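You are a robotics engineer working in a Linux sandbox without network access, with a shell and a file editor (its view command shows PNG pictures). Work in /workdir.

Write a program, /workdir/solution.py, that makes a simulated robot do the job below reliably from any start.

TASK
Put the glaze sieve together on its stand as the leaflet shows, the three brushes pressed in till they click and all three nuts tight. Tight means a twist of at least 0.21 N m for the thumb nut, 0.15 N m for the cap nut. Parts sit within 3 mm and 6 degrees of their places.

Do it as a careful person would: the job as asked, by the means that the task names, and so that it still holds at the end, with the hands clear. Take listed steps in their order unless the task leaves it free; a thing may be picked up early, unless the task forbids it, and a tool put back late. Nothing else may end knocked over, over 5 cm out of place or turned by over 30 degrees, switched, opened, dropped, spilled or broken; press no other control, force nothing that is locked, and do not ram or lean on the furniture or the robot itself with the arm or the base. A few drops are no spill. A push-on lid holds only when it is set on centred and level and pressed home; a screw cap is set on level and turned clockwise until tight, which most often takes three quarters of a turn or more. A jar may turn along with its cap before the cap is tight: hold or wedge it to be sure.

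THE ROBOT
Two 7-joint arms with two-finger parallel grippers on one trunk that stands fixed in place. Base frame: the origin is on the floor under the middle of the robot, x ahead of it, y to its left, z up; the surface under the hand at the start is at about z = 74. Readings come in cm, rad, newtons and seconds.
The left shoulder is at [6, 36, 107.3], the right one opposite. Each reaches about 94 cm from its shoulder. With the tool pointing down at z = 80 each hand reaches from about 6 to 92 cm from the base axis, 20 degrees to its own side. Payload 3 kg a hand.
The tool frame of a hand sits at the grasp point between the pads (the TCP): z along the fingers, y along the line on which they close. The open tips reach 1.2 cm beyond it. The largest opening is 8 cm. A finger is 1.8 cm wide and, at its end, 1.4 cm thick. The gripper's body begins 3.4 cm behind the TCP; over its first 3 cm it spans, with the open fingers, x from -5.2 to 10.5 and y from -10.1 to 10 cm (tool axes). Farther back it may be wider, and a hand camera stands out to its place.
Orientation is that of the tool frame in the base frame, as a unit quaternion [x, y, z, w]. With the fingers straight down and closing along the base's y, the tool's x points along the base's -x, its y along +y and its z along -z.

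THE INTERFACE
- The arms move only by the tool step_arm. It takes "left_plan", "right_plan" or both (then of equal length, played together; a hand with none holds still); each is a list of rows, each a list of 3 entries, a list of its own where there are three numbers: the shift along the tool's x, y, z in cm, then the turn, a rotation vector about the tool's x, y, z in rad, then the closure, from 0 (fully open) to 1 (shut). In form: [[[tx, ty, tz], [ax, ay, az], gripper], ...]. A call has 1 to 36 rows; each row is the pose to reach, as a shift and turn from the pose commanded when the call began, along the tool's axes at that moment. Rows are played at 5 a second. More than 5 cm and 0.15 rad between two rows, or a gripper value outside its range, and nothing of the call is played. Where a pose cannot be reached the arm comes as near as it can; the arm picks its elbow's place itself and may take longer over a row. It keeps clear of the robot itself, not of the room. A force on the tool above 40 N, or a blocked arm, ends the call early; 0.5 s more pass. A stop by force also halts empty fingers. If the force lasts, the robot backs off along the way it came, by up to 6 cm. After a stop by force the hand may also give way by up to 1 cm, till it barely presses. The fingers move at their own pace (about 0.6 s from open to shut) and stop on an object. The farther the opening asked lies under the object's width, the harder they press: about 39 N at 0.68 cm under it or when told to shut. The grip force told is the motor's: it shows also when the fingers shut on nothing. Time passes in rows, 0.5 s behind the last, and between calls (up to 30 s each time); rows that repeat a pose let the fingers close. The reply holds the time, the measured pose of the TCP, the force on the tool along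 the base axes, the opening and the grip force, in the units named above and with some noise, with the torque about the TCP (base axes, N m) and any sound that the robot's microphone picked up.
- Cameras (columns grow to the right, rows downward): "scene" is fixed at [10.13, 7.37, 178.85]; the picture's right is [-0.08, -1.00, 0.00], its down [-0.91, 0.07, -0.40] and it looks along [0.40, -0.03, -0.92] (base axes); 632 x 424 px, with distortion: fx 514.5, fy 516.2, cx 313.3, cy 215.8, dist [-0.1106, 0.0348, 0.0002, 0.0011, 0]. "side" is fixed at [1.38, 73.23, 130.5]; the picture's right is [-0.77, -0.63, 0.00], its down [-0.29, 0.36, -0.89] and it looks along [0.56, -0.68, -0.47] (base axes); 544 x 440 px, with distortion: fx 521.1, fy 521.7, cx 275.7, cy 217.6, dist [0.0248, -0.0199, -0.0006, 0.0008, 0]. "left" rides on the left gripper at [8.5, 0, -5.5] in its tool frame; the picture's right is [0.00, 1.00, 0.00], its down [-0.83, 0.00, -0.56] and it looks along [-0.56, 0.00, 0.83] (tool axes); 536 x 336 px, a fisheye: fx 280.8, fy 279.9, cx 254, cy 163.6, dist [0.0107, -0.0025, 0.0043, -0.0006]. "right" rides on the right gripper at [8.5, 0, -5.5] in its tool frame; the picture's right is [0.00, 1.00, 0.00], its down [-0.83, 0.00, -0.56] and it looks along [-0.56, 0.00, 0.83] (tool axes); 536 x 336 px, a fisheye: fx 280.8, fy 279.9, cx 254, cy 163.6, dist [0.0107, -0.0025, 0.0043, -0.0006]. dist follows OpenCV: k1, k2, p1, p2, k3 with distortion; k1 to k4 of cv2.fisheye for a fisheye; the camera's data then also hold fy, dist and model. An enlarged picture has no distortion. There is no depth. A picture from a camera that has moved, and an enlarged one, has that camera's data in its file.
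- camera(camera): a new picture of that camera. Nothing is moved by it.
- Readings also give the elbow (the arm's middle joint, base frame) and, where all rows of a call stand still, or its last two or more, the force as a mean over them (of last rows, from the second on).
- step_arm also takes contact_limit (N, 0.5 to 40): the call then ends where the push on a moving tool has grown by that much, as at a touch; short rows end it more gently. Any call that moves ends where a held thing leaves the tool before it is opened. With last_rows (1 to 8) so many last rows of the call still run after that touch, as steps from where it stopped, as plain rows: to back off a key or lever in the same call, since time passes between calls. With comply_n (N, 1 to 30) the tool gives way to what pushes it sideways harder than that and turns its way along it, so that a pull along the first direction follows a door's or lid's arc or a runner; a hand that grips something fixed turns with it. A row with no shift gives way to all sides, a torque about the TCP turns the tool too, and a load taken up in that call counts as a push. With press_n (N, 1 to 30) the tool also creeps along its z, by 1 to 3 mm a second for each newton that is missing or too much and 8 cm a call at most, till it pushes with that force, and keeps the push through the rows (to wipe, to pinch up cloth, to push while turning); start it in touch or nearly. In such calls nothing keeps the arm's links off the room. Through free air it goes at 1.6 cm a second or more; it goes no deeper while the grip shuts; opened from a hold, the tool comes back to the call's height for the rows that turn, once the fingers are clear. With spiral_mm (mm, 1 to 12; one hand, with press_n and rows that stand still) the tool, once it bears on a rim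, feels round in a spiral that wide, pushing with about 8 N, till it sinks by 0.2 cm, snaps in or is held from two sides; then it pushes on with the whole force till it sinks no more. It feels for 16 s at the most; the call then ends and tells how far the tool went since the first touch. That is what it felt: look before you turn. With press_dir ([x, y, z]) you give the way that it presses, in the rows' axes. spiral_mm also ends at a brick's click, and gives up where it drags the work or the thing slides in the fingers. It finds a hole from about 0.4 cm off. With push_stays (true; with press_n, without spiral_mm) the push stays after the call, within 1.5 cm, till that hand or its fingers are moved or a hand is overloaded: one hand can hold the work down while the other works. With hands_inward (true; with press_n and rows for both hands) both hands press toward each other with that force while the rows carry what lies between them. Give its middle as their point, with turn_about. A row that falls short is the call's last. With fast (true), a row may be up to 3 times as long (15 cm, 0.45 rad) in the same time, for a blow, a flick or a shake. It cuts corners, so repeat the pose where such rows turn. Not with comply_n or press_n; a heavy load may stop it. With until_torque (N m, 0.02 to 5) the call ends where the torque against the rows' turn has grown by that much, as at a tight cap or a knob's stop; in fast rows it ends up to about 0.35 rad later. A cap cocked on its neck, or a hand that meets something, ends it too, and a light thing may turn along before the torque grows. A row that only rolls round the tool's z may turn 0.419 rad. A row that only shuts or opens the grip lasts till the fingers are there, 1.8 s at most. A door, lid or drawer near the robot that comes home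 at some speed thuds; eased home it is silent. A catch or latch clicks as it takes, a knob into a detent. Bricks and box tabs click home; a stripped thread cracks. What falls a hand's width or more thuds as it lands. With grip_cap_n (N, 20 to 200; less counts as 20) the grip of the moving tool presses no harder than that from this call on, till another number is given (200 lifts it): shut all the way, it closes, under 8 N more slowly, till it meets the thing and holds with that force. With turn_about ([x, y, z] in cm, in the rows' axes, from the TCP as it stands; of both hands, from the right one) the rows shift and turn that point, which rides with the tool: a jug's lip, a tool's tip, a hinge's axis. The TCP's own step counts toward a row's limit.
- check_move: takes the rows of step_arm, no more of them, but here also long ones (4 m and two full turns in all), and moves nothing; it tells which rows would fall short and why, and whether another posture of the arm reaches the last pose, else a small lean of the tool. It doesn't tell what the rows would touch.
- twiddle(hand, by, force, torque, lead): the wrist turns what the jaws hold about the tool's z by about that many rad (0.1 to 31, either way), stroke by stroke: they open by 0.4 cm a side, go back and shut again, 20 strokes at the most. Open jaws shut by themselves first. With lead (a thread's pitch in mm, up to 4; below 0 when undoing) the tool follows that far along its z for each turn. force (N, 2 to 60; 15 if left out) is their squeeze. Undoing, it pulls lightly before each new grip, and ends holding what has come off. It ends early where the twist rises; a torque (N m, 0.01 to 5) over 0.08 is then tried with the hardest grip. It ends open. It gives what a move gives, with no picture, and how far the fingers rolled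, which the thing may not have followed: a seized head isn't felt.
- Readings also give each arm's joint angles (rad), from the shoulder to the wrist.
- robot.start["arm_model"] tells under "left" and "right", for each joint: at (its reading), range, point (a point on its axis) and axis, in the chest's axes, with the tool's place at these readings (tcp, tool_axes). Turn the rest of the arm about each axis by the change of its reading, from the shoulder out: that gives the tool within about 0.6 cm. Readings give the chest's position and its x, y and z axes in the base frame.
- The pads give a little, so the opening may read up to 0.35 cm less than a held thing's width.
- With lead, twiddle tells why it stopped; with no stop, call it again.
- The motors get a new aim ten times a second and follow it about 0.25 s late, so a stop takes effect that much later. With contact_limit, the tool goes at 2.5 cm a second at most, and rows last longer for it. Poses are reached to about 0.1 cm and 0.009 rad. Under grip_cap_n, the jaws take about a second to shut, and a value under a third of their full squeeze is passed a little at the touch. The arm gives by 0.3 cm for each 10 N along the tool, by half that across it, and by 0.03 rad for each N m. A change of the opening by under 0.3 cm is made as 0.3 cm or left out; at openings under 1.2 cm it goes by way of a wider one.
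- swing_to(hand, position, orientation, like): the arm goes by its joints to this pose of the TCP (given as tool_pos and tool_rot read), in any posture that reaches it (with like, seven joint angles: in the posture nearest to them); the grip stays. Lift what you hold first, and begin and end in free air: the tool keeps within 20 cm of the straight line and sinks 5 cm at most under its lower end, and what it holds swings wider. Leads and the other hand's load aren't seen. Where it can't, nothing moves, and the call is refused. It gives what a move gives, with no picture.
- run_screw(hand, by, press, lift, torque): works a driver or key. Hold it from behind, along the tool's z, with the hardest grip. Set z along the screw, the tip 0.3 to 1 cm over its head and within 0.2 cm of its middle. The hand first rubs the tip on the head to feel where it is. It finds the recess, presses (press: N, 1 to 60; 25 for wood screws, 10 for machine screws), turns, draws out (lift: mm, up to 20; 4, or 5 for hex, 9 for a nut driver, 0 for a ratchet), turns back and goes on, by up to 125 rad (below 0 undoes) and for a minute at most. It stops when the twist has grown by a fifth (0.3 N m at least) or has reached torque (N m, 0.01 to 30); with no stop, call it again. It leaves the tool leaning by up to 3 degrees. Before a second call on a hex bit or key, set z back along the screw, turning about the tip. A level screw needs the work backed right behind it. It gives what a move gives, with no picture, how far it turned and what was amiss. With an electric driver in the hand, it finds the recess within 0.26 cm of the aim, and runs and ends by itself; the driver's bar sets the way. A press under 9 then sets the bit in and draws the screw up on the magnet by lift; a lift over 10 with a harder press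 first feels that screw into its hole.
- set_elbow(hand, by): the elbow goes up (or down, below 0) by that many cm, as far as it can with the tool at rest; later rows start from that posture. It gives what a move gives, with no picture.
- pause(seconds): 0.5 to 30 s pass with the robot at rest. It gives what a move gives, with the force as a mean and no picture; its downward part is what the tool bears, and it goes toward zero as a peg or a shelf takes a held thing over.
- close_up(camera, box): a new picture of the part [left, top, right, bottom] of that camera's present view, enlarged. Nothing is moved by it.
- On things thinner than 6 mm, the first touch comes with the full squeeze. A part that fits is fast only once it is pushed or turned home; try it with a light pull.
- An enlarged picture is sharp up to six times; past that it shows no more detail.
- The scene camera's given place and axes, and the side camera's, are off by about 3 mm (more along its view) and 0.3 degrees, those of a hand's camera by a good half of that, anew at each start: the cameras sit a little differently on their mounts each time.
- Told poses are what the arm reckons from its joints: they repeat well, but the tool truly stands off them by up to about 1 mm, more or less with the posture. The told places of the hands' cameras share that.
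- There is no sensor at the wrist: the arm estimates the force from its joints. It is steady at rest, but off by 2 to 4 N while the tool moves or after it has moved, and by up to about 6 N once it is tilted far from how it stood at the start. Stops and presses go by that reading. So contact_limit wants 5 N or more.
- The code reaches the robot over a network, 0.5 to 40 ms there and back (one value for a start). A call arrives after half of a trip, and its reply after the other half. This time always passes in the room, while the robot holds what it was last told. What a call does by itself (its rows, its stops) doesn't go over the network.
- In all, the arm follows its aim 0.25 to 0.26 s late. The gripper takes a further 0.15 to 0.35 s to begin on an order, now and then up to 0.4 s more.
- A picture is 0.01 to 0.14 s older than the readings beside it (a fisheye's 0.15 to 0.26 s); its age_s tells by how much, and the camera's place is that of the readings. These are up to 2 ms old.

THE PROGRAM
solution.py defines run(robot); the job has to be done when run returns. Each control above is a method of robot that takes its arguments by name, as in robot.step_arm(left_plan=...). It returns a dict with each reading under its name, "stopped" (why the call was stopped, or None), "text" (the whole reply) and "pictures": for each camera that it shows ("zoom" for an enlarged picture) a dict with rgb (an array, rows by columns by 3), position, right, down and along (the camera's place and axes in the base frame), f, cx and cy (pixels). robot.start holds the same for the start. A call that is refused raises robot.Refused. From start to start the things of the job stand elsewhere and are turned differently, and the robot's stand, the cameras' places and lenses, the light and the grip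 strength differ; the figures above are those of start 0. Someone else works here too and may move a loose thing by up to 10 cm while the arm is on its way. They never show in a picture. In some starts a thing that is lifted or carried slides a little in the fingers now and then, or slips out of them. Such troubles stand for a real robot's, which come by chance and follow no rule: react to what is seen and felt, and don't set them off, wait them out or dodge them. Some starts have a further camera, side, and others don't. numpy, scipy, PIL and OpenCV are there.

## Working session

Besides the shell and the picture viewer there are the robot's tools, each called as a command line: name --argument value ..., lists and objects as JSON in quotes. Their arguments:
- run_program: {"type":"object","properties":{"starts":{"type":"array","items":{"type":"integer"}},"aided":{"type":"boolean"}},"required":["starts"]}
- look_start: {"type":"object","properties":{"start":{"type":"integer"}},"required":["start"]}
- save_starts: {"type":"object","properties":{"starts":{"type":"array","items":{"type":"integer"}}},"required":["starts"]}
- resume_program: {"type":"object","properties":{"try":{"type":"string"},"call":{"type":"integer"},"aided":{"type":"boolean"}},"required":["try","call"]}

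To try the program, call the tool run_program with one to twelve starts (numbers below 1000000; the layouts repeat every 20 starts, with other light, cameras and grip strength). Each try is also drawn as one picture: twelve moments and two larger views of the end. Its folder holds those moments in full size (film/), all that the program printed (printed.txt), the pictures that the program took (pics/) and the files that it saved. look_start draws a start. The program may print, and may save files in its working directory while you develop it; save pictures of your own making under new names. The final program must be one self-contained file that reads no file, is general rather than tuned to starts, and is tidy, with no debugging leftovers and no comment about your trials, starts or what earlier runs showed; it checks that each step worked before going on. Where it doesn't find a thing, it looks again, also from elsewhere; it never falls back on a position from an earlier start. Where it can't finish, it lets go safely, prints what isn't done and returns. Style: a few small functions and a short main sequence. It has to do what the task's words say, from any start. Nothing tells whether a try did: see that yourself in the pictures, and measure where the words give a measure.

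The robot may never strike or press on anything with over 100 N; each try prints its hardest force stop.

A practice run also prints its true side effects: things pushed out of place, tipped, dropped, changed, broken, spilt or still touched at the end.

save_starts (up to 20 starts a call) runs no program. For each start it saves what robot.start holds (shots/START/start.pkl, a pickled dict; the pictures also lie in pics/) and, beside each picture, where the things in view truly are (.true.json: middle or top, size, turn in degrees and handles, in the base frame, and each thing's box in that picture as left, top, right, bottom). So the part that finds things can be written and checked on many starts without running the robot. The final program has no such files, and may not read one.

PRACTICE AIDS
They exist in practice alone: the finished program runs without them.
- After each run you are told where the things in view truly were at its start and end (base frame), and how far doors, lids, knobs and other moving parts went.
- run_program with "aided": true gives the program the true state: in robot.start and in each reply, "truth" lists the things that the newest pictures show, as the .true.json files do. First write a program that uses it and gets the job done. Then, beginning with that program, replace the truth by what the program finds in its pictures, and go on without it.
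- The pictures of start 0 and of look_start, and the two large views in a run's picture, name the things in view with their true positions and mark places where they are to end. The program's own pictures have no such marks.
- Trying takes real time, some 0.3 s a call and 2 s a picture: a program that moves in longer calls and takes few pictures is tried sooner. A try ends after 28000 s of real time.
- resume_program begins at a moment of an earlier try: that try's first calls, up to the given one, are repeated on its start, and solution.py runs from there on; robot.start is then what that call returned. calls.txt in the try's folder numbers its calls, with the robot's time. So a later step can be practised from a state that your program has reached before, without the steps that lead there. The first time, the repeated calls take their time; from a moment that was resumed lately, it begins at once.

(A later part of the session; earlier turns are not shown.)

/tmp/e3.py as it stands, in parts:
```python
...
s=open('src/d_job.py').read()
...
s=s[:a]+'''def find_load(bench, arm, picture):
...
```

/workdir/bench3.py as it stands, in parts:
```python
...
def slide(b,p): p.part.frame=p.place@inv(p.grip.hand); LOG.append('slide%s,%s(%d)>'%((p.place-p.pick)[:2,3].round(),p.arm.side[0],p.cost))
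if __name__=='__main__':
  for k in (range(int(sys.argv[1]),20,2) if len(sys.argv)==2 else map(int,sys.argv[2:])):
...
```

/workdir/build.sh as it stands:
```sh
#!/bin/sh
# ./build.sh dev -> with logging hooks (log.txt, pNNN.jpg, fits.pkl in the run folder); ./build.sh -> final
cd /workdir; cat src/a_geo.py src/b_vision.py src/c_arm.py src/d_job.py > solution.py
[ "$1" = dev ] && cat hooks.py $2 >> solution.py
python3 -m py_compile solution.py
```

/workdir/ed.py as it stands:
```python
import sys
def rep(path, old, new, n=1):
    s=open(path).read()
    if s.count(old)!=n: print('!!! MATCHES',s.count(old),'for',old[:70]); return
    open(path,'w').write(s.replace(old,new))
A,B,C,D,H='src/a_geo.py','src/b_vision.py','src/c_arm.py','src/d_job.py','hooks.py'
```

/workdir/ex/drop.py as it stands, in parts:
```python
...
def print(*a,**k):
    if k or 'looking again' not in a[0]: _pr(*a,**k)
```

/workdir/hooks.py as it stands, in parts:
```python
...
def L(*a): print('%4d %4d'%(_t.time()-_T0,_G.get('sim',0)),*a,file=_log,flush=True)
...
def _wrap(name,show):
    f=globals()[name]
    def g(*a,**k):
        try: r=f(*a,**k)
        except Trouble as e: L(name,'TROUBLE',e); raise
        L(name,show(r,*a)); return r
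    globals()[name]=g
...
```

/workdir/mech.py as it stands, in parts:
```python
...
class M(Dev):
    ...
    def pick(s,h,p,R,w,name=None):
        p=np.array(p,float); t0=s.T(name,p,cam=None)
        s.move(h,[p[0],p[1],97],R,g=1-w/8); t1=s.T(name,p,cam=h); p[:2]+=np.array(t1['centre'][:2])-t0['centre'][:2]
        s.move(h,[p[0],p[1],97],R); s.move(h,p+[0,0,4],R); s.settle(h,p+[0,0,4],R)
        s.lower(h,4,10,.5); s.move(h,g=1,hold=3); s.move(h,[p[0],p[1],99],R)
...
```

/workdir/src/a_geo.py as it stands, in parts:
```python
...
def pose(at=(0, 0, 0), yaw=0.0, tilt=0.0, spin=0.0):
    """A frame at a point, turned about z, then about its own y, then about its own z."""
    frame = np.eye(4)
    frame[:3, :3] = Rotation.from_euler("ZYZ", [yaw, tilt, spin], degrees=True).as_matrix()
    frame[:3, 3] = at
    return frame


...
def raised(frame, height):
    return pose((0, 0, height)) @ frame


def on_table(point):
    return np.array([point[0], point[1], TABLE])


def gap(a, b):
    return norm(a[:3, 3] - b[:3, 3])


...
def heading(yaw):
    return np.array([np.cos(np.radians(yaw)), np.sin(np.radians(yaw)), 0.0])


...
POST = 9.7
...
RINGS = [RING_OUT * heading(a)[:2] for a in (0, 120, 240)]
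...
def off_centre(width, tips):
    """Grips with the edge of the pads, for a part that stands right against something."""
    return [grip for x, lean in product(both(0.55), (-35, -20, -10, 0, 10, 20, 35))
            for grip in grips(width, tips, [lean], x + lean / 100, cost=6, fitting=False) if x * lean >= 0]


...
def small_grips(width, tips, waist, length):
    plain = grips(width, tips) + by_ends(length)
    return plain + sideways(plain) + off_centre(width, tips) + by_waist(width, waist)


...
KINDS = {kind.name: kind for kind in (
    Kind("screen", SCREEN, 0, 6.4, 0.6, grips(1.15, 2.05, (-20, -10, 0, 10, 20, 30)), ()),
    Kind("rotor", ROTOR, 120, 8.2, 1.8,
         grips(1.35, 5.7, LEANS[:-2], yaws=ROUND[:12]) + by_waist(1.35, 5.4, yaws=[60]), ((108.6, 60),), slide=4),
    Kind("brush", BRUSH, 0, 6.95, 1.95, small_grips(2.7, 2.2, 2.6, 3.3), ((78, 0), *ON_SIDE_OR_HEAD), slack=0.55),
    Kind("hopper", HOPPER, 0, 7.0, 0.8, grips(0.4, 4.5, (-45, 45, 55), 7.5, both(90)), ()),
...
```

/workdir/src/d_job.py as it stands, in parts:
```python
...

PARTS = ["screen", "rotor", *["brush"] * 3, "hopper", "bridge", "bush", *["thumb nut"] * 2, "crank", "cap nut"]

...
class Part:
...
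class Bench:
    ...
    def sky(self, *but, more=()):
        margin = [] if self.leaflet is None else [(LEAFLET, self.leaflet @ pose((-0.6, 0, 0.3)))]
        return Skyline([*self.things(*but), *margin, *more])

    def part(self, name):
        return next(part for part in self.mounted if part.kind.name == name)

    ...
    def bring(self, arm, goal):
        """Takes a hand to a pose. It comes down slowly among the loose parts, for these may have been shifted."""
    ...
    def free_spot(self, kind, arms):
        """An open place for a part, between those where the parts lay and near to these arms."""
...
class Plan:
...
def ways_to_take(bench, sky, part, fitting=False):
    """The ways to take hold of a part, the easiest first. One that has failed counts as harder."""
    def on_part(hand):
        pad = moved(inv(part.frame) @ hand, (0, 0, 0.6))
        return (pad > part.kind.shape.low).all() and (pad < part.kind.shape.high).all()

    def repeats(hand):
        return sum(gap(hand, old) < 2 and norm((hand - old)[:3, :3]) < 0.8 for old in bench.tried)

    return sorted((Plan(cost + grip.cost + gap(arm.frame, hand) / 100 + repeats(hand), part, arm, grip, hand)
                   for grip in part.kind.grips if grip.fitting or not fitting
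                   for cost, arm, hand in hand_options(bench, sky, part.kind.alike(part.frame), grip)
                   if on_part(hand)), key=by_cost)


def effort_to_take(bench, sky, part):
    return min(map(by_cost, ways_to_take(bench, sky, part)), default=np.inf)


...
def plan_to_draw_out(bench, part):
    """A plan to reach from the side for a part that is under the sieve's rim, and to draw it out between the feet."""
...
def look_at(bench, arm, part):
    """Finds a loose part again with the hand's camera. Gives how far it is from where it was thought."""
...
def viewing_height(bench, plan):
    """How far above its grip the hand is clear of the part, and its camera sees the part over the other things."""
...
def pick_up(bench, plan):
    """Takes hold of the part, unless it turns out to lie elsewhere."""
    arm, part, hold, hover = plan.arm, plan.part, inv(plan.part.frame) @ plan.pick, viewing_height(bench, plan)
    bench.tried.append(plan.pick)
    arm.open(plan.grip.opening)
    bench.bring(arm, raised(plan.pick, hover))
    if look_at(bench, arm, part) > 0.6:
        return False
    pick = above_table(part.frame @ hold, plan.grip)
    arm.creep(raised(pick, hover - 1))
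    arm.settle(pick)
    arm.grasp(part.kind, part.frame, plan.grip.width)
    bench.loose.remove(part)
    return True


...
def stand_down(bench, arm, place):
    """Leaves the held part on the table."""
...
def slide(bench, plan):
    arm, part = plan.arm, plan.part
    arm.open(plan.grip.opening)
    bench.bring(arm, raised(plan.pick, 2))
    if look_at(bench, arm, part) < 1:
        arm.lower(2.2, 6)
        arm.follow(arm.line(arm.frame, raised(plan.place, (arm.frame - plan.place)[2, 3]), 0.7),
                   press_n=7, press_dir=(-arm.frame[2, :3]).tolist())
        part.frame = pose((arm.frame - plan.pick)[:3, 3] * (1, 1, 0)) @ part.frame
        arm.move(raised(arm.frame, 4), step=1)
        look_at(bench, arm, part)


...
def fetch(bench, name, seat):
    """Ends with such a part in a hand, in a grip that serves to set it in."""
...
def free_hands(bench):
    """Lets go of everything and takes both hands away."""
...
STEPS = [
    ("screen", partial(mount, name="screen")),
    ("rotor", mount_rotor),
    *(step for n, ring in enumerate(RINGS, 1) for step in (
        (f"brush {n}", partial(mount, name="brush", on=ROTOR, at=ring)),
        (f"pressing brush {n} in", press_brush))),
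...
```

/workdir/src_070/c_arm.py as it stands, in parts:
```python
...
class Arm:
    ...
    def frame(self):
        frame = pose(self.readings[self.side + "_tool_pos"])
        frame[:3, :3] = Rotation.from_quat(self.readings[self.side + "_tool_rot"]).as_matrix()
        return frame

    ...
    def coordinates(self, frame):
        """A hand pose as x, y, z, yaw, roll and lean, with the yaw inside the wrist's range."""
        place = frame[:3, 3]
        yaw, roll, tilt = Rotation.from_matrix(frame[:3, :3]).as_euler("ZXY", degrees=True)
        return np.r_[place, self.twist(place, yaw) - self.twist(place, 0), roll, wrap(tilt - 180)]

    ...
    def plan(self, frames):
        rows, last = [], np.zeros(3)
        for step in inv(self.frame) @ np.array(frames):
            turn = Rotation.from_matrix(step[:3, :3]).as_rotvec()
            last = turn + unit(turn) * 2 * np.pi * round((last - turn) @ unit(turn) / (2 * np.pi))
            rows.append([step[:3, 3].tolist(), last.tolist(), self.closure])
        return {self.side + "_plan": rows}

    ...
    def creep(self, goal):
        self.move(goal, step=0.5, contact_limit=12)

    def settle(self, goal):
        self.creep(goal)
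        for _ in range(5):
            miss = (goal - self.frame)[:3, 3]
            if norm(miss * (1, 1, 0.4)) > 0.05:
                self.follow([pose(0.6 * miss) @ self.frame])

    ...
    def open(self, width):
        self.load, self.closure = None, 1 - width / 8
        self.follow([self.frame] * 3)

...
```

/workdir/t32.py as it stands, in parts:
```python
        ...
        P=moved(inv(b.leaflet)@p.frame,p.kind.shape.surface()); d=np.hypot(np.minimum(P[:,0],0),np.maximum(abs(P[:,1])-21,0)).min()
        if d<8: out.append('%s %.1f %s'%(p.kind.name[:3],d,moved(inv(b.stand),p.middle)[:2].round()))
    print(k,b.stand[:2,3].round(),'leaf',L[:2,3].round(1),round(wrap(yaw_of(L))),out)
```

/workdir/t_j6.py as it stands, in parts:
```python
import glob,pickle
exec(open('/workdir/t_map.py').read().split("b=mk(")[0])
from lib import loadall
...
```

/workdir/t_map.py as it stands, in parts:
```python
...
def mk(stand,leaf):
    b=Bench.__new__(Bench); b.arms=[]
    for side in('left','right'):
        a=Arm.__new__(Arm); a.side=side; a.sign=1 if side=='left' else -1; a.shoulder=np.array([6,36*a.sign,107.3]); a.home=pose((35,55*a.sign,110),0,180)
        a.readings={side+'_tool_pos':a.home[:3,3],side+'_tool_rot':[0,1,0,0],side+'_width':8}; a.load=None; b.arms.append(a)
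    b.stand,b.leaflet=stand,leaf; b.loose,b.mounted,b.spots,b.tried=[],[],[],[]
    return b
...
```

```bash
cd /workdir && cat > e1.py <<'EOF'
from ed import *
rep(D,'''    def repeats(hand):
        return sum(gap(hand, old) < 2 and norm((hand - old)[:3, :3]) < 0.8 for old in bench.tried)
''','''    def repeats(arm, hand):
        return sum(gap(hand, old.pick) < 2 and norm((hand - old.pick)[:3, :3]) < 0.8 for old in bench.tried if old.arm is arm)
''')
rep(D,"+ repeats(hand), part","+ repeats(arm, hand), part")
rep(D,"    bench.tried.append(plan.pick)\n","    bench.tried.append(plan)\n")
rep(D,'''    arm, part = plan.arm, plan.part
    arm.open(plan.grip.opening)
    bench.bring(arm, raised(plan.place, viewing_height(bench, replace(plan, pick=plan.place))))
    if look_at(bench, arm, part) > 0.25:
        return False
    bench.tried.append(plan.place)
''','''    arm, part, beside = plan.arm, plan.part, replace(plan, pick=plan.place)
    bench.tried.append(beside)
    arm.open(plan.grip.opening)
    bench.bring(arm, raised(plan.place, viewing_height(bench, beside)))
    if look_at(bench, arm, part) > 0.25:
        return False
''')
EOF
PYTHONPATH=. python3 e1.py; grep -n "tried" src/d_job.py
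cat > t_side3.py <<'EOF'
import sys,time
from multiprocessing import Pool
exec(open('/workdir/t_map.py').read().split("b=mk(")[0])
np.set_printoptions(precision=2,suppress=True,linewidth=160)
def in_reach(b,pl): return pl
def bench_for(name,stand):
    b=mk(stand,stand@pose((18,0,0)))
    def put(n,at=(0,0),yaw=0): b.mounted.append(Part(KINDS[n],b.stand@pose((*at,KINDS[n].seat),yaw)))
    order=[('screen',),('rotor',),('brush',RINGS[0]),('hopper',),('bridge',(0,0),90),('bush',),('thumb nut',(0,POST)),('crank',(0,0),122),('cap nut',)]
    for o in order:
        if o[0]==name: break
        put(*o)
    return b
def show(pl):
    out={}
    for p in pl: out.setdefault((p.arm.side,round(p.arm.coordinates(p.pick)[5])),'%s %.1f %s'%(p.arm.side,p.cost,p.arm.coordinates(p.pick)[3:].round()))
    return list(out.values())[:4]
if __name__=='__main__':
  for name in sys.argv[1:]:
    b=bench_for(name,pose((60.7,13.2,74),-13))
    for xy in ((51.68,15.79),(52.2,15.7),(52.6,15.5),(53,15.2),(55.6,19.2),(53.8,15)):
        P=Part(KINDS[name],pose((*xy,74))); b.loose=[P]; t=time.time()
        print(name,xy,'r %.2f'%norm(P.frame[:2,3]-b.stand[:2,3]),show(ways_to_take(b,b.sky(P),P)),'SIDE',show(plan_to_draw_out(b,P) or []),'%.0fs'%(time.time()-t))
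EOF
OMP_NUM_THREADS=1 python3 t_side3.py "cap nut" "thumb nut" bush brush
```

```text
30:        self.loose, self.mounted, self.spots, self.tried = [], [], [], []
119:        tried = []
123:            if len(tried) < count + 3 and all(norm(spot - other) > 2.5 for other in tried):
124:                tried.append(spot)
215:        return sum(gap(hand, old.pick) < 2 and norm((hand - old.pick)[:3, :3]) < 0.8 for old in bench.tried if old.arm is arm)
326:    bench.tried.append(plan)
391:    bench.tried.append(beside)
562:    bench.tried.clear()
cap nut (51.68, 15.79) r 9.38 ['left 12.1 [-10.   0. -35.]', 'right 13.5 [  0.   0. -35.]'] SIDE [] 0s
cap nut (52.2, 15.7) r 8.86 [] SIDE ['left 8.9 [-50.   0. -35.]', 'right 10.7 [ 10.   0. -35.]'] 2s
cap nut (52.6, 15.5) r 8.42 [] SIDE ['left 9.2 [-10.   0. -35.]', 'right 12.3 [-10.   0. -35.]'] 2s
cap nut (53, 15.2) r 7.96 [] SIDE ['left 9.1 [-10.   0. -35.]', 'right 12.1 [-10.   0. -35.]'] 2s
cap nut (55.6, 19.2) r 7.87 [] SIDE ['left 8.8 [-50.   0. -35.]', 'right 16.5 [-40.   0. -35.]'] 1s
cap nut (53.8, 15) r 7.13 [] SIDE [] 1s
thumb nut (51.68, 15.79) r 9.38 ['left 12.1 [-10.   0. -35.]', 'right 13.5 [  0.   0. -35.]'] SIDE [] 0s
thumb nut (52.2, 15.7) r 8.86 [] SIDE ['left 8.9 [-50.   0. -35.]', 'right 10.7 [ 10.   0. -35.]'] 2s
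thumb nut (52.6, 15.5) r 8.42 [] SIDE ['left 9.2 [  0.   0. -35.]', 'right 11.4 [  0.   0. -35.]'] 2s
thumb nut (53, 15.2) r 7.96 [] SIDE ['left 9.1 [-10.   0. -35.]', 'right 12.1 [-10.   0. -35.]'] 1s
thumb nut (55.6, 19.2) r 7.87 [] SIDE ['left 8.9 [-50.   0. -35.]', 'right 15.3 [-30.   0. -35.]'] 1s
thumb nut (53.8, 15) r 7.13 [] SIDE [] 1s
bush (51.68, 15.79) r 9.38 [] SIDE ['left 3.7 [-190.    0.   55.]', 'right 7.9 [170.   0.  55.]'] 1s
bush (52.2, 15.7) r 8.86 [] SIDE [] 1s
bush (52.6, 15.5) r 8.42 [] SIDE [] 1s
bush (53, 15.2) r 7.96 [] SIDE [] 1s
bush (55.6, 19.2) r 7.87 [] SIDE [] 1s
bush (53.8, 15) r 7.13 [] SIDE [] 1s
brush (51.68, 15.79) r 9.38 ['left 2.4 [-10.   0. -10.]', 'right 4.1 [-10.   0. -10.]', 'left 5.1 [-10.  -0. -20.]', 'left 5.5 [-10.   0. -27.]'] SIDE [] 1s
brush (52.2, 15.7) r 8.86 ['left 8.3 [-20.   0. -10.]', 'left 9.1 [-10.  -0. -20.]', 'left 9.7 [-190.   -0.   20.]', 'left 10.1 [-10.   0. -35.]'] SIDE [] 0s
brush (52.6, 15.5) r 8.42 ['left 10.3 [-20.   0. -10.]', 'left 11.1 [-10.  -0. -20.]', 'left 11.7 [-190.   -0.   20.]', 'right 12.1 [-10.   0. -10.]'] SIDE [] 0s
brush (53, 15.2) r 7.96 [] SIDE ['left 3.1 [-170.    0.   55.]', 'left 4.6 [-190.    0.   45.]', 'right 5.1 [190.   0.  55.]', 'left 2.5 [-10.   0. -27.]'] 1s
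brush (55.6, 19.2) r 7.87 [] SIDE ['left 8.9 [-40.   0. -35.]', 'right 12.2 [140.   0.  55.]', 'right 15.1 [136.  -6.  45.]', 'right 15.3 [140.   0.  35.]'] 2s
brush (53.8, 15) r 7.13 [] SIDE ['left 3.7 [-190.    0.   55.]', 'right 6.8 [170.   0.  55.]', 'left 4.6 [-190.    0.   45.]', 'right 6.6 [170.   0.  45.]'] 2s
```

```bash
cd /workdir && cat > e1.py <<'EOF'
from ed import *
rep(A,"off_centre(width, tips) + by_waist","off_centre(width, waist - 0.7) + by_waist")
EOF
PYTHONPATH=. python3 e1.py; cat > ex/under.py <<'EOF'
# the robot itself pushes small parts under the stand's ring; the program then has to find them and draw them out
_rng=np.random.default_rng(int(_t.time()*1e3)+_os.getpid())
STEPS[:]=[s for s in STEPS if s[0] in('screen','rotor','hopper','bridge') or 'brush' in s[0]]
def _under(name,bench):
    if _G.get('put')==name: return
    kind=KINDS[name]; part=min((p for p in bench.loose if p.kind is kind),key=lambda p:effort_to_take(bench,bench.sky(p),p))
    for _ in range(12):
        r,phi=_rng.uniform(7.8,8.8),_rng.uniform(130,230)+180*(_rng.random()<.25)
        was=part.frame; part.frame=bench.stand@pose(r*heading(phi)); out=plan_to_draw_out(bench,part); ghost,part.frame=part.frame,was
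        L('GHOST',name,'r %.2f phi %d'%(r,phi),bool(out))
        if not out: continue
        plans=[replace(p,place=out.place) for p in ways_to_take(bench,bench.sky(part),part) if p.grip is out.grip and p.arm is out.arm]
        if plan:=in_reach(bench,plans):
            if not pick_up(bench,plan): continue
            arm=plan.arm; bench.bring(arm,raised(plan.place,.8)); arm.settle(raised(out.pick,.05)); arm.open(plan.grip.opening); _G['put']=name; arm.creep(raised(plan.place,.1))
            part.frame=pose((out.place-out.pick)[:3,3]*1.3)@ghost; bench.loose.append(part); print('UNDER',name,'r %.2f phi %d'%(r,phi),ghost[:3,3]); free_hands(bench); bench.tried.clear(); return
    print('NOT PUT UNDER',name)
def _get(name,bench):
    if _G.get('put')!=name: return
    other=sorted((p for p in bench.loose if p.kind.name==name),key=lambda p:gap(p.frame,bench.stand))[1:]
    for p in other: p.kind=replace(p.kind,name='crank')
    try: plan=fetch(bench,name,bench.stand@pose((0,0,KINDS[name].seat+5)))
    finally:
        for p in other: p.kind=KINDS[name]
    stand_down(bench,plan.arm,pose((bench.free_spot(plan.part.kind,[plan.arm])-on_table(plan.pick[:3,3])))@plan.pick); print('GOT',name); bench.tried.clear()
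for _n in map(str,_rng.permutation(['cap nut','thumb nut','bush'])): STEPS+=[('under '+_n,partial(_under,_n)),('get '+_n,partial(_get,_n))]
_wrap('draw_out',lambda r,*a:r)
EOF
./build.sh dev ex/under.py; OMP_NUM_THREADS=1 python3 t_side3.py bush
```

```text
bush (51.68, 15.79) r 9.38 ['left 12.1 [-10.   0. -35.]', 'right 13.5 [  0.   0. -35.]'] SIDE [] 0s
bush (52.2, 15.7) r 8.86 [] SIDE ['left 9.0 [-40.   0. -35.]', 'right 10.7 [ 10.   0. -35.]'] 2s
bush (52.6, 15.5) r 8.42 [] SIDE ['left 9.2 [-10.   0. -35.]', 'right 12.2 [-10.   0. -35.]'] 1s
bush (53, 15.2) r 7.96 [] SIDE ['left 9.1 [-10.   0. -35.]', 'right 11.2 [  0.   0. -35.]'] 1s
bush (55.6, 19.2) r 7.87 [] SIDE ['left 8.8 [-50.   0. -35.]', 'right 16.4 [-40.   0. -35.]'] 1s
bush (53.8, 15) r 7.13 [] SIDE [] 1s
```

run_program --starts '[1728,1700,1703]'

```text
start 1728: the program ran to its end; ended at 1259 s after 831 calls; force stops 0; side effects: none; picture: runs/072_start1728/film.png
truly, at the start (base frame, cm): mesh screen middle [51.3, 29.6, 75.8], turned -103.0 degrees; brush rotor middle [41.6, -1.3, 78.9], turned 176.0 degrees; sieve hopper middle [71.9, 38.7, 77.0], turned -93.0 degrees; sieve bridge middle [69.8, -19.4, 74.6], turned -39.0 degrees; brass bush middle [53.9, -23.4, 75.1], turned -133.0 degrees; sieve crank middle [72.4, 22.9, 76.3], turned 38.0 degrees; sieve brush middle [38.4, -23.4, 75.7], turned 7.0 degrees; sieve brush middle [49.1, 10.4, 75.7], turned -4.0 degrees; sieve brush middle [46.1, -17.8, 75.7], turned -127.0 degrees; thumb nut middle [62.3, -1.8, 74.7], turned 70.0 degrees; thumb nut middle [44.6, 20.1, 74.7], turned 158.0 degrees; cap nut middle [49.3, 16.9, 74.9], turned 105.0 degrees; catch bowl middle [60.7, 13.2, 76.3], turned -13.0 degrees
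truly, at the end (base frame, cm): mesh screen middle [60.7, 13.3, 82.2], turned -125.0 degrees; brush rotor middle [61.0, 12.5, 87.1], turned -161.0 degrees; sieve hopper middle [60.8, 13.3, 84.0], turned -103.0 degrees; sieve bridge middle [60.7, 13.2, 87.6], turned 78.0 degrees; brass bush middle [62.1, -21.3, 75.1], turned -105.0 degrees; sieve crank middle [72.4, 22.9, 76.3], turned 38.0 degrees; sieve brush middle [61.8, 10.2, 82.6], turned -55.0 degrees; sieve brush middle [62.9, 15.8, 82.6], turned -165.0 degrees; sieve brush middle [57.5, 13.9, 82.6], turned -26.0 degrees; thumb nut middle [62.3, -1.8, 74.7], turned 70.0 degrees; thumb nut middle [43.6, -6.4, 74.7], turned 96.0 degrees; cap nut middle [46.3, -23.3, 74.9], turned 165.0 degrees
UNDER thumb nut r 8.46 phi 215 [52.87  9.95 74.  ]
Mishap: the left hand was held up on its way.
GOT thumb nut
Mishap: the bush slipped out of the fingers.
Mishap: the left hand was held up on its way.
UNDER bush r 8.38 phi 225 [53.59  8.74 74.  ]
Mishap: the left hand was held up on its way.
GOT bush
Mishap: the left arm refused a move (row 1 steps farther than a row can; nothing moved).
UNDER cap nut r 8.66 phi 214 [52.61 10.04 74.  ]
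GOT cap nut
The sieve is together.
real 1076 s

start 1700: the program ran to its end; ended at 711 s after 441 calls; force stops 0; side effects: none; picture: runs/072_start1700/film.png
truly, at the start (base frame, cm): mesh screen middle [35.0, 27.5, 75.8], turned 96.0 degrees; brush rotor middle [45.6, -13.3, 78.9], turned -34.0 degrees; sieve hopper middle [54.1, 34.0, 77.0], turned -86.0 degrees; sieve bridge middle [73.4, -25.4, 74.6], turned 150.0 degrees; brass bush middle [50.0, -30.1, 75.1], turned 29.0 degrees; sieve crank middle [68.9, 4.3, 76.3], turned -107.0 degrees; sieve brush middle [62.5, 11.1, 75.7], turned -116.0 degrees; sieve brush middle [65.8, -7.2, 75.7], turned -179.0 degrees; sieve brush middle [57.0, -12.2, 75.7], turned 117.0 degrees; thumb nut middle [59.9, 21.5, 74.7], turned -22.0 degrees; thumb nut middle [38.2, 9.0, 74.7], turned -146.0 degrees; cap nut middle [36.2, 2.5, 74.9], turned -9.0 degrees; catch bowl middle [50.6, 8.0, 76.3], turned 6.0 degrees; leaflet middle [82.9, 11.7, 87.3], turned -85.0 degrees
truly, at the end (base frame, cm): mesh screen middle [50.6, 8.1, 82.2], turned 82.0 degrees; brush rotor middle [50.9, 8.9, 87.1], turned -26.0 degrees; sieve hopper middle [50.6, 8.0, 84.0], turned -107.0 degrees; sieve bridge middle [50.6, 7.9, 87.6], turned -84.0 degrees; brass bush middle [64.9, -18.9, 75.1], turned 146.0 degrees; sieve crank middle [68.9, 4.3, 76.3], turned -107.0 degrees; sieve brush middle [52.0, 11.1, 82.6], turned -50.0 degrees; sieve brush middle [52.4, 5.4, 82.6], turned 64.0 degrees; sieve brush middle [47.2, 7.9, 82.6], turned -125.0 degrees; thumb nut middle [59.9, 21.5, 74.7], turned -22.0 degrees; thumb nut middle [38.2, 9.0, 74.7], turned -146.0 degrees; cap nut middle [36.1, 2.5, 74.9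], turned -9.0 degrees
NOT PUT UNDER thumb nut
Mishap: the right hand was held up on its way.
NOT PUT UNDER cap nut
UNDER bush r 8.14 phi 206 [43.64  3.55 74.  ]
GOT bush
The sieve is together.
real 616 s

start 1703: the program ran to its end; ended at 1380 s after 960 calls; force stops 0; side effects: none; picture: runs/072_start1703/film.png
truly, at the start (base frame, cm): mesh screen middle [47.4, 21.7, 75.8], turned 177.0 degrees; brush rotor middle [35.3, -29.8, 78.9], turned -66.0 degrees; sieve hopper middle [64.8, 14.8, 77.0], turned -106.0 degrees; sieve bridge middle [49.6, -39.6, 74.6], turned -92.0 degrees; brass bush middle [41.5, -41.8, 75.1], turned 61.0 degrees; sieve crank middle [62.7, -19.7, 76.3], turned 52.0 degrees; sieve brush middle [41.9, -3.9, 75.7], turned 15.0 degrees; sieve brush middle [37.0, -8.4, 75.7], turned 79.0 degrees; sieve brush middle [58.7, -32.1, 75.7], turned -149.0 degrees; thumb nut middle [67.0, -10.0, 74.7], turned 107.0 degrees; thumb nut middle [43.2, 4.7, 74.7], turned 90.0 degrees; cap nut middle [31.8, -0.1, 74.9], turned -104.0 degrees; catch bowl middle [52.6, -5.3, 76.3], turned -6.0 degrees; leaflet middle [84.6, -10.3, 87.3], turned -95.0 degrees
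truly, at the end (base frame, cm): mesh screen middle [52.5, -5.3, 82.2], turned 172.0 degrees; brush rotor middle [53.0, -4.6, 87.1], turned -34.0 degrees; sieve hopper middle [52.5, -5.3, 84.0], turned -108.0 degrees; sieve bridge middle [52.6, -5.3, 87.6], turned -96.0 degrees; brass bush middle [54.2, -35.7, 75.1], turned 15.0 degrees; sieve crank middle [62.7, -19.7, 76.3], turned 52.0 degrees; sieve brush middle [54.4, -2.6, 82.6], turned -57.0 degrees; sieve brush middle [49.2, -5.0, 82.6], turned -156.0 degrees; sieve brush middle [53.9, -8.3, 82.6], turned 95.0 degrees; thumb nut middle [67.0, -10.0, 74.7], turned 107.0 degrees; thumb nut middle [38.4, -35.6, 74.7], turned 103.0 degrees; cap nut middle [33.7, -14.9, 74.9], turned -11.0 degrees
Mishap: the left hand was held up on its way.
UNDER bush r 7.85 phi 207 [45.21 -8.26 74.  ]
Mishap: no hand can get at the bush.
GOT bush
UNDER thumb nut r 8.76 phi 210 [44.54 -9.04 74.  ]
Mishap: no hand can get at the thumb nut.
GOT thumb nut
UNDER cap nut r 8.70 phi 151 [45.4  -0.36 74.  ]
Mishap: the cap nut is not where it was.
Mishap: the left hand was held up on its way.
Mishap: the cap nut can't be put down.
GOT cap nut
The sieve is together.
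real 1212 s
```

```bash
cd /workdir && W=190 ./lg 072 1728 "MOUNT under" 400 | grep -v "elbow\|fit \|row 1: joint\|free_hands\|  check" | head -90
```

```text
 423 457 === MOUNT under thumb nut call 318
 424 457 in_reach plan_to_draw_out 0 None
 424 457 GHOST thumb nut r 8.52 phi 394 False
 424 457 in_reach plan_to_draw_out 0 None
 424 457 GHOST thumb nut r 7.83 phi 197 False
 425 457 in_reach plan_to_draw_out 0 None
 425 457 GHOST thumb nut r 8.28 phi 313 False
 426 457 in_reach plan_to_draw_out 0 None
 426 457 GHOST thumb nut r 8.21 phi 225 False
 434 472 in_reach plan_to_draw_out 10 thumb nut 10.2 left [ 52. 10. 76. -2. 0. -35.] [ 47. 11. 76. -2. 0. -35.]
 434 472 GHOST thumb nut r 8.46 phi 215 True
 436 472 in_reach _under 16 thumb nut 8.8 left [ 44. 21. 76. -70. 0. -35.] [ 47. 11. 76. -2. 0. -35.]
 442 483 recognise p073 thumb nut r2 0.62 [44.72 20.14 74. ] y0.0 t0.0
 442 483 look_at ok 0.17
 446 490 pick_up ok
 463 518 === MOUNT get thumb nut call 346
 464 518 in_reach plan_to_seat 150 thumb nut 1.7 left [ 47. 11. 75. -22. 0. 0.] [ 61. 13. 95. -72. 0. 0.]
 472 535 recognise p000 thumb nut r2 0.00 [46.53 11.35 74. ] y-12.4 t0.0
 473 536 recognise p074 thumb nut r11 0.72 [52.75 10.03 74. ] y0.0 t0.0
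 473 536 look_at ok 6.36
 473 536 pick_up ok
 473 536 in_reach plan_to_seat 0 None
 474 536 in_reach plan_to_open_spot 0 None
 481 536 in_reach plan_to_draw_out 12 thumb nut 9.6 left [ 52. 10. 76. -12. 0. -35.] [ 47. 11. 76. -12. 0. -35.]
 485 548 recognise p075 thumb nut r2 0.63 [52.83 10.06 74. ] y0.0 t0.0
 485 548 look_at ok 0.09
 487 551 step_arm 366 left {'cl': 12} [47.06, 11.26, 79.68] F [-0.9, 1.1, 0.8] w 4.14 ['left hand out of reach: row 9 (row 9: joint 6 at its end ; short by 0.6 cm and 0.0 rad)']
 488 554 draw_out TROUBLE the left hand was held up on its way
 514 566 in_reach plan_to_seat 0 None
 515 566 in_reach plan_to_open_spot 0 None
 521 566 in_reach plan_to_draw_out 12 thumb nut 11.1 right [ 52. 10. 76. 0. 0. -35.] [ 47. 11. 76. 0. 0. -35.]
 529 596 recognise p093 thumb nut r2 0.58 [52.44 9.99 74. ] y0.0 t0.0
 529 596 look_at ok 0.35
 529 596 draw_out False
 529 596 in_reach plan_to_seat 0 None
 535 608 in_reach plan_to_open_spot 4 thumb nut 12.5 left [ 52. 10. 76. 20. 0. -35.] [ 44. -6. 76. -100. 0. -35.]
 544 626 recognise p094 thumb nut r2 0.60 [52.78 10.03 74. ] y0.0 t0.0
 544 626 look_at ok 0.33
 547 633 pick_up ok
 564 653 step_arm 426 left {'cl': 7} [43.82, -5.61, 76.72] F [-3.3, 1.2, 2.8] w 2.8 ["row 5 (left hand): CONTACT
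 568 657 recognise p095 thumb nut r2 0.69 [43.56 -5.07 74. ] y0.0 t0.0
 568 657 look_at ok 1.80
 568 657 stand_down ok
 569 657 in_reach plan_to_seat 150 thumb nut 0.1 left [ 44. -5. 75. -90. 0. 0.] [ 61. 13. 95. -72. 0. 0.]
 574 668 recognise p096 thumb nut r2 0.72 [43.53 -4.97 74. ] y0.0 t0.0
 574 668 look_at ok 0.11
 577 673 pick_up ok
 582 679 step_arm 448 left {'cl': 7} [43.66, -6.46, 75.46] F [-1.6, 0.2, 4.4] w 2.91 []
 587 684 recognise p097 thumb nut r2 0.71 [43.65 -6.37 74. ] y0.0 t0.0
 587 684 look_at ok 0.06
 587 684 stand_down ok
 587 684 === MOUNT under bush call 453
 589 684 in_reach plan_to_draw_out 4 bush 9.0 left [ 53. 8. 76. 18. 0. -35.] [ 49. 9. 76. 18. 0. -35.]
 589 684 GHOST bush r 7.93 phi 228 True
 591 684 in_reach _under 18 bush 10.1 left [ 54. -23. 76. -90. 0. -35.] [ 49. 9. 76. 18. 0. -35.]
 594 693 recognise p098 bush r2 0.79 [ 54.03 -23.39 74. ] y0.0 t0.0
 594 693 look_at ok 0.05
 598 699 pick_up ok
 600 702 step_arm 466 left {} [52.79, -15.05, 78.6] F [-2.6, 1.3, 2.2] w 0.0 ['row 6 (left hand): the held thing left the tool; the commanded pose is now the measured one']
 629 717 GHOST bush r 8.75 phi 193 False
 630 717 in_reach plan_to_draw_out 0 None
 630 717 GHOST bush r 8.50 phi 197 False
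 633 717 in_reach plan_to_draw_out 6 bush 11.0 left [ 52. 17. 76. -12. 0. -35.] [ 48. 18. 76. -12. 0. -35.]
 633 717 GHOST bush r 8.00 phi 169 True
 635 717 in_reach _under 21 bush 10.0 left [ 54. -19. 76. -90. 0. -35.] [ 48. 18. 76. -12. 0. -35.]
 644 744 recognise p116 bush r2 0.78 [ 53.67 -20.17 74. ] y0.0 t0.0
 644 744 look_at ok 0.04
 648 750 pick_up ok
 661 762 step_arm 507 left {'cl': 12} [47.58, 17.64, 78.22] F [-2.5, 2.3, 0.8] w 2.91 ["row 11 (left hand): CONTACT
 677 779 step_arm 513 left {'cl': 7} [53.72, -19.19, 76.47] F [-1.9, 1.3, 2.6] w 2.91 []
 683 783 recognise p117 bush r2 0.70 [ 53.69 -20.19 74. ] y0.0 t0.0
 683 783 look_at ok 0.09
 683 783 stand_down ok
 718 798 in_reach plan_to_draw_out 0 None
 718 798 GHOST bush r 7.82 phi 181 False
 719 798 in_reach plan_to_draw_out 0 None
 719 798 GHOST bush r 8.78 phi 195 False
 719 798 in_reach plan_to_draw_out 0 None
 719 798 GHOST bush r 8.01 phi 356 False
 719 798 in_reach plan_to_draw_out 0 None
 719 798 GHOST bush r 8.15 phi 317 False
 720 798 in_reach plan_to_draw_out 0 None
 720 798 GHOST bush r 7.84 phi 205 False
 724 798 in_reach plan_to_draw_out 8 bush 9.2 left [ 53. 9. 76. -2. 0. -35.] [ 48. 10. 76. -2. 0. -35.]
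 724 798 GHOST bush r 8.38 phi 225 True
 725 798 in_reach _under 21 bush 10.6 left [ 53. -20. 76. -20. 0. -35.] [ 48. 10. 76. -2. 0. -35.]
 735 829 recognise p135 bush r2 0.75 [ 53.7 -20.01 74. ] y0.0 t0.0
 735 829 look_at ok 0.04
 740 837 pick_up ok
 763 867 === MOUNT get bush call 572
```

```bash
cd /workdir && W=190 ./lg 072 1703 "MOUNT under" 500 | grep -v "elbow\|fit \|row 1: joint\|free_hands\| check\|False$" | head -100
```

```text
 492 516 === MOUNT under bush call 345
 493 516 in_reach plan_to_draw_out 0 None
 493 516 in_reach plan_to_draw_out 0 None
 494 516 in_reach plan_to_draw_out 0 None
 499 527 in_reach plan_to_draw_out 1 bush 13.4 left [ 59. 0. 76. -146. 0. -35.] [ 64. -0. 76. -146. 0. -35.]
 499 527 GHOST bush r 8.05 phi 407 True
 500 527 in_reach _under 8 bush 19.2 left [ 41. -41. 76. -100. 0. -35.] [ 64. -0. 76. -146. 0. -35.]
 505 539 step_arm 353 left {} [40.01, -19.32, 89.88] F [0.7, -0.2, -0.6] w 4.14 ['left hand out of reach: row 2 (row 2: joint 1 at its end ; short by 2.3 cm and 0.035 rad)']
 505 539 pick_up TROUBLE the left hand was held up on its way
 508 544 step_arm 356 left {} [37.59, 17.0, 89.9] F [0.4, -1.0, 0.0] w 4.14 ["left hand out of reach: row 16 (row 16: the arm would meet the robot's body; short by 2.1 cm and 0.035 rad)"]
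 511 551 SWING left [34.97, 54.98, 109.96]
 533 551 in_reach plan_to_draw_out 4 bush 9.2 right [ 44. -9. 76. 24. -0. -35.] [ 39. -8. 76. 24. -0. -35.]
 533 551 GHOST bush r 7.85 phi 207 True
 534 551 in_reach _under 30 bush 8.8 right [ 41. -42. 76. 70. 0. -35.] [ 39. -8. 76. 24. -0. -35.]
 540 572 recognise p092 bush r2 0.72 [ 41.41 -41.9 74. ] y0.0 t0.0
 540 572 look_at ok 0.32
 544 580 pick_up ok
 562 610 === MOUNT get bush call 400
 562 610 in_reach plan_to_seat 124 bush 1.4 right [ 39. -8. 77. 44. 0. -10.] [ 53. -5. 95. 74. 0. -10.]
 569 624 recognise p000 bush r2 0.00 [38.75 -7.55 74. ] y-6.3 t0.0
 574 625 recognise p093 bush r11 0.70 [45.54 -6.7 75.5 ] y-69.8 t90.0
 574 625 look_at ok 8.52
 574 625 pick_up ok
 574 625 in_reach plan_to_seat 0 None
 574 625 in_reach plan_to_open_spot 0 None
 576 625 in_reach plan_to_open_spot 0 None
 577 625 in_reach plan_to_draw_out 0 None
 605 644 in_reach plan_to_seat 0 None
 605 644 in_reach plan_to_open_spot 0 None
 611 644 in_reach plan_to_draw_out 6 bush 9.2 right [ 44. -8. 76. 20. 0. -35.] [ 39. -8. 76. 20. 0. -35.]
 618 669 recognise p110 bush r2 0.68 [45.17 -8.26 74. ] y0.0 t0.0
 618 669 look_at ok 0.10
 627 683 draw_out True
 633 690 step_arm 453 right {'cl': 7} [39.37, -7.9, 76.41] F [2.0, 0.7, 2.8] w 2.9 []
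 639 695 recognise p111 bush r2 0.67 [40.08 -7.56 74. ] y0.0 t0.0
 639 695 look_at ok 0.17
 639 695 stand_down ok
 640 695 in_reach plan_to_seat 56 bush 2.9 right [ 40. -8. 77. -10. 0. -20.] [ 53. -5. 95. 74. 0. -20.]
 646 706 recognise p112 bush r2 0.73 [40.15 -7.46 74. ] y0.0 t0.0
 646 706 look_at ok 0.13
 651 714 pick_up ok
 665 727 step_arm 480 right {'cl': 7} [54.03, -35.7, 76.77] F [2.2, 1.0, 2.8] w 2.91 []
 671 732 recognise p113 bush r2 0.70 [ 54.02 -35.69 74. ] y0.0 t0.0
 671 732 look_at ok 0.06
 671 732 stand_down ok
 671 732 === MOUNT under thumb nut call 485
 675 732 in_reach plan_to_draw_out 22 thumb nut 8.9 right [ 44. -9. 76. 14. 0. -35.] [ 39. -9. 76. 14. 0. -35.]
 675 732 GHOST thumb nut r 8.76 phi 210 True
 676 732 in_reach _under 6 thumb nut 9.6 right [ 42. 5. 76. 0. 0. -35.] [ 39. -9. 76. 14. 0. -35.]
 684 748 recognise p114 thumb nut r2 0.63 [42.98 4.74 74. ] y0.0 t0.0
 684 748 look_at ok 0.18
 690 757 pick_up ok
 711 787 === MOUNT get thumb nut call 515
 712 787 in_reach plan_to_seat 150 thumb nut 0.7 right [38. -8. 75. 34. 0. 0.] [53. -5. 95. 74. 0. 0.]
 721 802 recognise p000 thumb nut r2 0.00 [38.08 -8.33 74. ] y-6.3 t0.0
 724 803 recognise p115 thumb nut r11 0.54 [ 48.2 -14.68 75.48] y81.5 t90.0
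 724 803 look_at ok 12.41
 724 803 pick_up ok
 724 803 in_reach plan_to_seat 0 None
 724 803 in_reach plan_to_open_spot 0 None
 727 803 in_reach plan_to_open_spot 0 None
 728 803 in_reach plan_to_draw_out 0 None
 762 820 in_reach plan_to_seat 0 None
 763 820 in_reach plan_to_open_spot 0 None
 770 820 in_reach plan_to_draw_out 22 thumb nut 9.2 right [ 44. -9. 76. 20. 0. -35.] [ 39. -9. 76. 20. 0. -35.]
 777 848 recognise p133 thumb nut r2 0.55 [44.64 -9.06 74. ] y0.0 t0.0
 777 848 look_at ok 0.13
 784 860 draw_out True
 790 867 step_arm 568 right {'cl': 7} [38.96, -8.78, 75.63] F [0.8, -0.1, 4.0] w 2.88 []
 794 871 recognise p134 thumb nut r2 0.58 [39.69 -8.51 74. ] y0.0 t0.0
 794 871 look_at ok 0.07
 794 871 stand_down ok
 795 871 in_reach plan_to_seat 150 thumb nut 1.9 right [ 40. -9. 76. -10. 0. -20.] [ 53. -5. 96. 74. 0. -20.]
 800 880 recognise p135 thumb nut r2 0.66 [39.72 -8.43 74. ] y0.0 t0.0
 800 880 look_at ok 0.08
 805 889 pick_up ok
 816 902 step_arm 597 right {'cl': 7} [38.32, -35.59, 75.67] F [0.3, 0.4, 0.0] w 2.9 ["row 9 (right hand): CONTACT
 820 906 recognise p136 thumb nut r2 0.56 [ 38.13 -35.58 74. ] y0.0 t0.0
 820 906 look_at ok 0.25
 820 906 stand_down ok
 820 906 === MOUNT under cap nut call 601
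 822 906 in_reach plan_to_draw_out 0 None
 830 920 in_reach plan_to_draw_out 24 cap nut 9.2 left [ 45. 0. 76. -26. 0. -35.] [ 40. 1. 76. -26. 0. -35.]
 830 920 GHOST cap nut r 8.70 phi 151 True
 832 920 in_reach _under 20 cap nut 9.1 left [ 32. 1. 76. -120. 0. -35.] [ 40. 1. 76. -26. 0. -35.]
 839 935 recognise p137 cap nut r2 0.74 [31.86 0.05 74. ] y0.0 t0.0
 839 935 look_at ok 0.20
 843 941 pick_up ok
 864 971 === MOUNT get cap nut call 632
 864 971 in_reach plan_to_seat 150 cap nut 0.9 left [ 39. 0. 76. -46. 0. 0.] [ 53. -5. 98. -86. 0. 0.]
 872 987 recognise p000 cap nut r2 0.00 [38.93 0.35 74. ] y-6.3 t0.0
 874 988 recognise p138 cap nut r11 0.24 [27.83 9.75 75.65] y0.0 t180.0
 874 988 look_at TROUBLE the cap nut is not where it was
 874 988 pick_up TROUBLE the cap nut is not where it was
 904 1001 in_reach plan_to_seat 0 None
 904 1001 in_reach plan_to_open_spot 0 None
 911 1001 in_reach plan_to_draw_out 24 cap nut 9.2 left [ 45. -0. 76. -30. 0. -35.] [ 40. 1. 76. -30. 0. -35.]
 918 1029 recognise p156 cap nut r2 0.72 [45.22 -0.29 74. ] y0.0 t0.0
 918 1029 look_at ok 0.30
 918 1029 in_reach plan_to_seat 0 None
```

```bash
cd /workdir && W=210 ./lg 072 1703 "^ 918 1029 look" 500 | grep -v "elbow\|fit \|free_hands\| check" | head -30; echo; W=210 ./lg 072 1728 "MOUNT get bush" 500 | grep -v "elbow\|fit \|free_hands\| check\|0 None\|False$" | grep -B3 -A1 "TROUBLE\|REFUSED" | head -30; echo;  W=210 ./lg 072 1700 "MOUNT under" 500 | grep -v "elbow\|fit \|free_hands\| check\|0 None\|False$" | grep -B3 -A1 "TROUBLE\|REFUSED" | head
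```

```text
 918 1029 look_at ok 0.30
 918 1029 draw_out False
 918 1029 in_reach plan_to_seat 0 None
 918 1029 in_reach plan_to_open_spot 0 None
 925 1029 in_reach plan_to_draw_out 24 cap nut 9.6 left [ 44. 0. 76. -30. 0. -35.] [ 39. 1. 76. -30. 0. -35.]
 929 1040 recognise p157 cap nut r2 0.72 [45.23 -0.31 74. ] y0.0 t0.0
 929 1040 look_at ok 0.02
 937 1054 draw_out True
 944 1061 step_arm 697 left {'cl': 7} [39.44, 0.68, 75.8] F [2.9, -0.1, 2.5] w 2.44 []
 948 1066 recognise p158 cap nut r2 0.76 [40.13 0.32 74. ] y0.0 t0.0
 948 1066 look_at ok 0.13
 948 1066 stand_down ok
 949 1066 in_reach plan_to_seat 150 cap nut 1.3 left [ 40. 0. 76. 10. 0. -10.] [ 53. -5. 98. -86. 0. -10.]
 954 1075 recognise p159 cap nut r2 0.74 [40.29 0.08 74. ] y0.0 t0.0
 954 1075 look_at ok 0.28
 957 1079 pick_up ok
 958 1081 step_arm 715 left {} [40.27, 0.18, 79.99] F [0.5, 0.5, -1.1] w 2.5 ['left hand out of reach: row 4 (row 4: joint 5, 6 at its end ; short by 0.7 cm and 0.017 rad)']
 959 1081 step_arm 716 left {} [40.2, 0.27, 80.85] F [1.0, 0.4, -0.5] w 2.5 ['left hand out of reach: row 1 (row 1: joint 5, 6 at its end ; short by 1.2 cm and 0.017 rad)']
 959 1082 step_arm 717 left {} [40.22, 0.37, 81.4] F [0.8, -0.1, 0.4] w 2.5 ['left hand out of reach: row 1 (row 1: joint 5, 6 at its end ; short by 1.9 cm and 0.017 rad)']
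 959 1082 stand_down TROUBLE the left hand was held up on its way
 961 1084 step_arm 719 left {} [40.13, 0.43, 82.15] F [0.8, -0.1, 1.1] w 2.5 ['left hand out of reach: row 1 (row 1: joint 5, 6 at its end ; short by 1.0 cm and 0.017 rad)']
 961 1085 step_arm 720 left {} [40.16, 0.48, 82.47] F [0.8, -0.3, 0.5] w 2.5 ['left hand out of reach: row 1 (row 1: joint 5, 6 at its end ; short by 2.3 cm and 0.035 rad)']
 961 1085 stand_down TROUBLE the left hand was held up on its way
 962 1085 step_arm 721 left {} [40.02, 0.56, 83.37] F [0.7, 0.0, 0.5] w 2.5 ['left hand out of reach: row 1 (row 1: joint 5, 6 at its end ; short by 1.1 cm and 0.017 rad)']
 963 1086 step_arm 722 left {} [40.03, 0.74, 84.3] F [0.9, -0.3, -0.5] w 2.5 ['left hand out of reach: row 1 (row 1: joint 5, 6 at its end ; short by 2.2 cm and 0.017 rad)']
 963 1086 REFUSED swing_to it found no way there; nothing moved
 964 1087 step_arm 724 left {} [39.92, 0.77, 85.07] F [1.2, -0.2, 0.1] w 2.5 ['left hand out of reach: row 1 (row 1: joint 5, 6 at its end ; short by 1.1 cm and 0.017 rad)']
 965 1087 step_arm 725 left {} [39.96, 0.85, 85.57] F [1.2, 0.4, -0.7] w 2.5 ['left hand out of reach: row 1 (row 1: joint 5, 6 at its end ; short by 2.8 cm and 0.017 rad)']
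 965 1087 REFUSED swing_to it found no way there; nothing moved
 966 1089 step_arm 728 left {} [39.92, 0.78, 85.45] F [1.1, 0.7, -0.3] w 2.5 ['left hand out of reach: row 2 (row 2: joint 5, 6 at its end ; short by 0.7 cm and 0.017 rad)']

 812 931 look_at ok 0.11
 815 936 pick_up ok
 819 940 step_arm 626 left {} [47.37, 2.57, 82.62] F [0.3, 0.9, 0.2] w 2.86 ['left hand out of reach: row 6 (row 6: joint 2, 7 at its end ; short by 1.6 cm and 0.017 rad)']
 819 940 stand_down TROUBLE the left hand was held up on its way
 831 953 step_arm 633 left {'cl': 7} [48.73, 9.73, 76.68] F [0.9, 1.3, 3.1] w 2.86 []
--
 911 1048 look_at ok 0.12
 915 1054 pick_up ok
 919 1058 step_arm 703 left {} [48.5, 17.11, 77.64] F [-0.6, 2.0, -0.4] w 2.43 ['left hand out of reach: row 3 (row 3: joint 1, 6 at its end ; short by 0.6 cm and 0.122 rad)']
 919 1058 REFUSED step_arm row 1 steps farther than a row can; nothing moved
 928 1068 step_arm 711 left {'cl': 7} [48.72, 17.81, 75.76] F [-1.3, 2.8, 4.9] w 2.43 []

 451 489 step_arm 322 right {'cl': 12} [36.1, 2.56, 80.19] F [-1.1, -1.0, 2.4] w 3.67 ['right hand out of reach: row 1 (row 1: joint 6 at its end ; short by 1.0 cm and 0.017 rad)']
 451 489 step_arm 323 right {'cl': 12} [36.11, 2.57, 80.02] F [-0.1, -0.9, 1.4] w 3.67 ['right hand out of reach: row 1 (row 1: joint 6 at its end ; short by 1.2 cm and 0.017 rad)']
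 452 491 step_arm 324 right {'cl': 12} [36.15, 2.66, 79.85] F [-2.1, 0.0, 2.5] w 3.67 ['right hand out of reach: row 1 (row 1: joint 6 at its end ; short by 1.5 cm and 0.017 rad)']
 452 491 pick_up TROUBLE the right hand was held up on its way
 457 502 step_arm 328 right {} [35.16, -50.45, 89.81] F [-3.3, 0.8, 1.7] w 3.67 ['right hand out of reach: row 24 (row 24: joint 5, 6 at its end ; short by 1.8 cm and 0.0 rad)']
```

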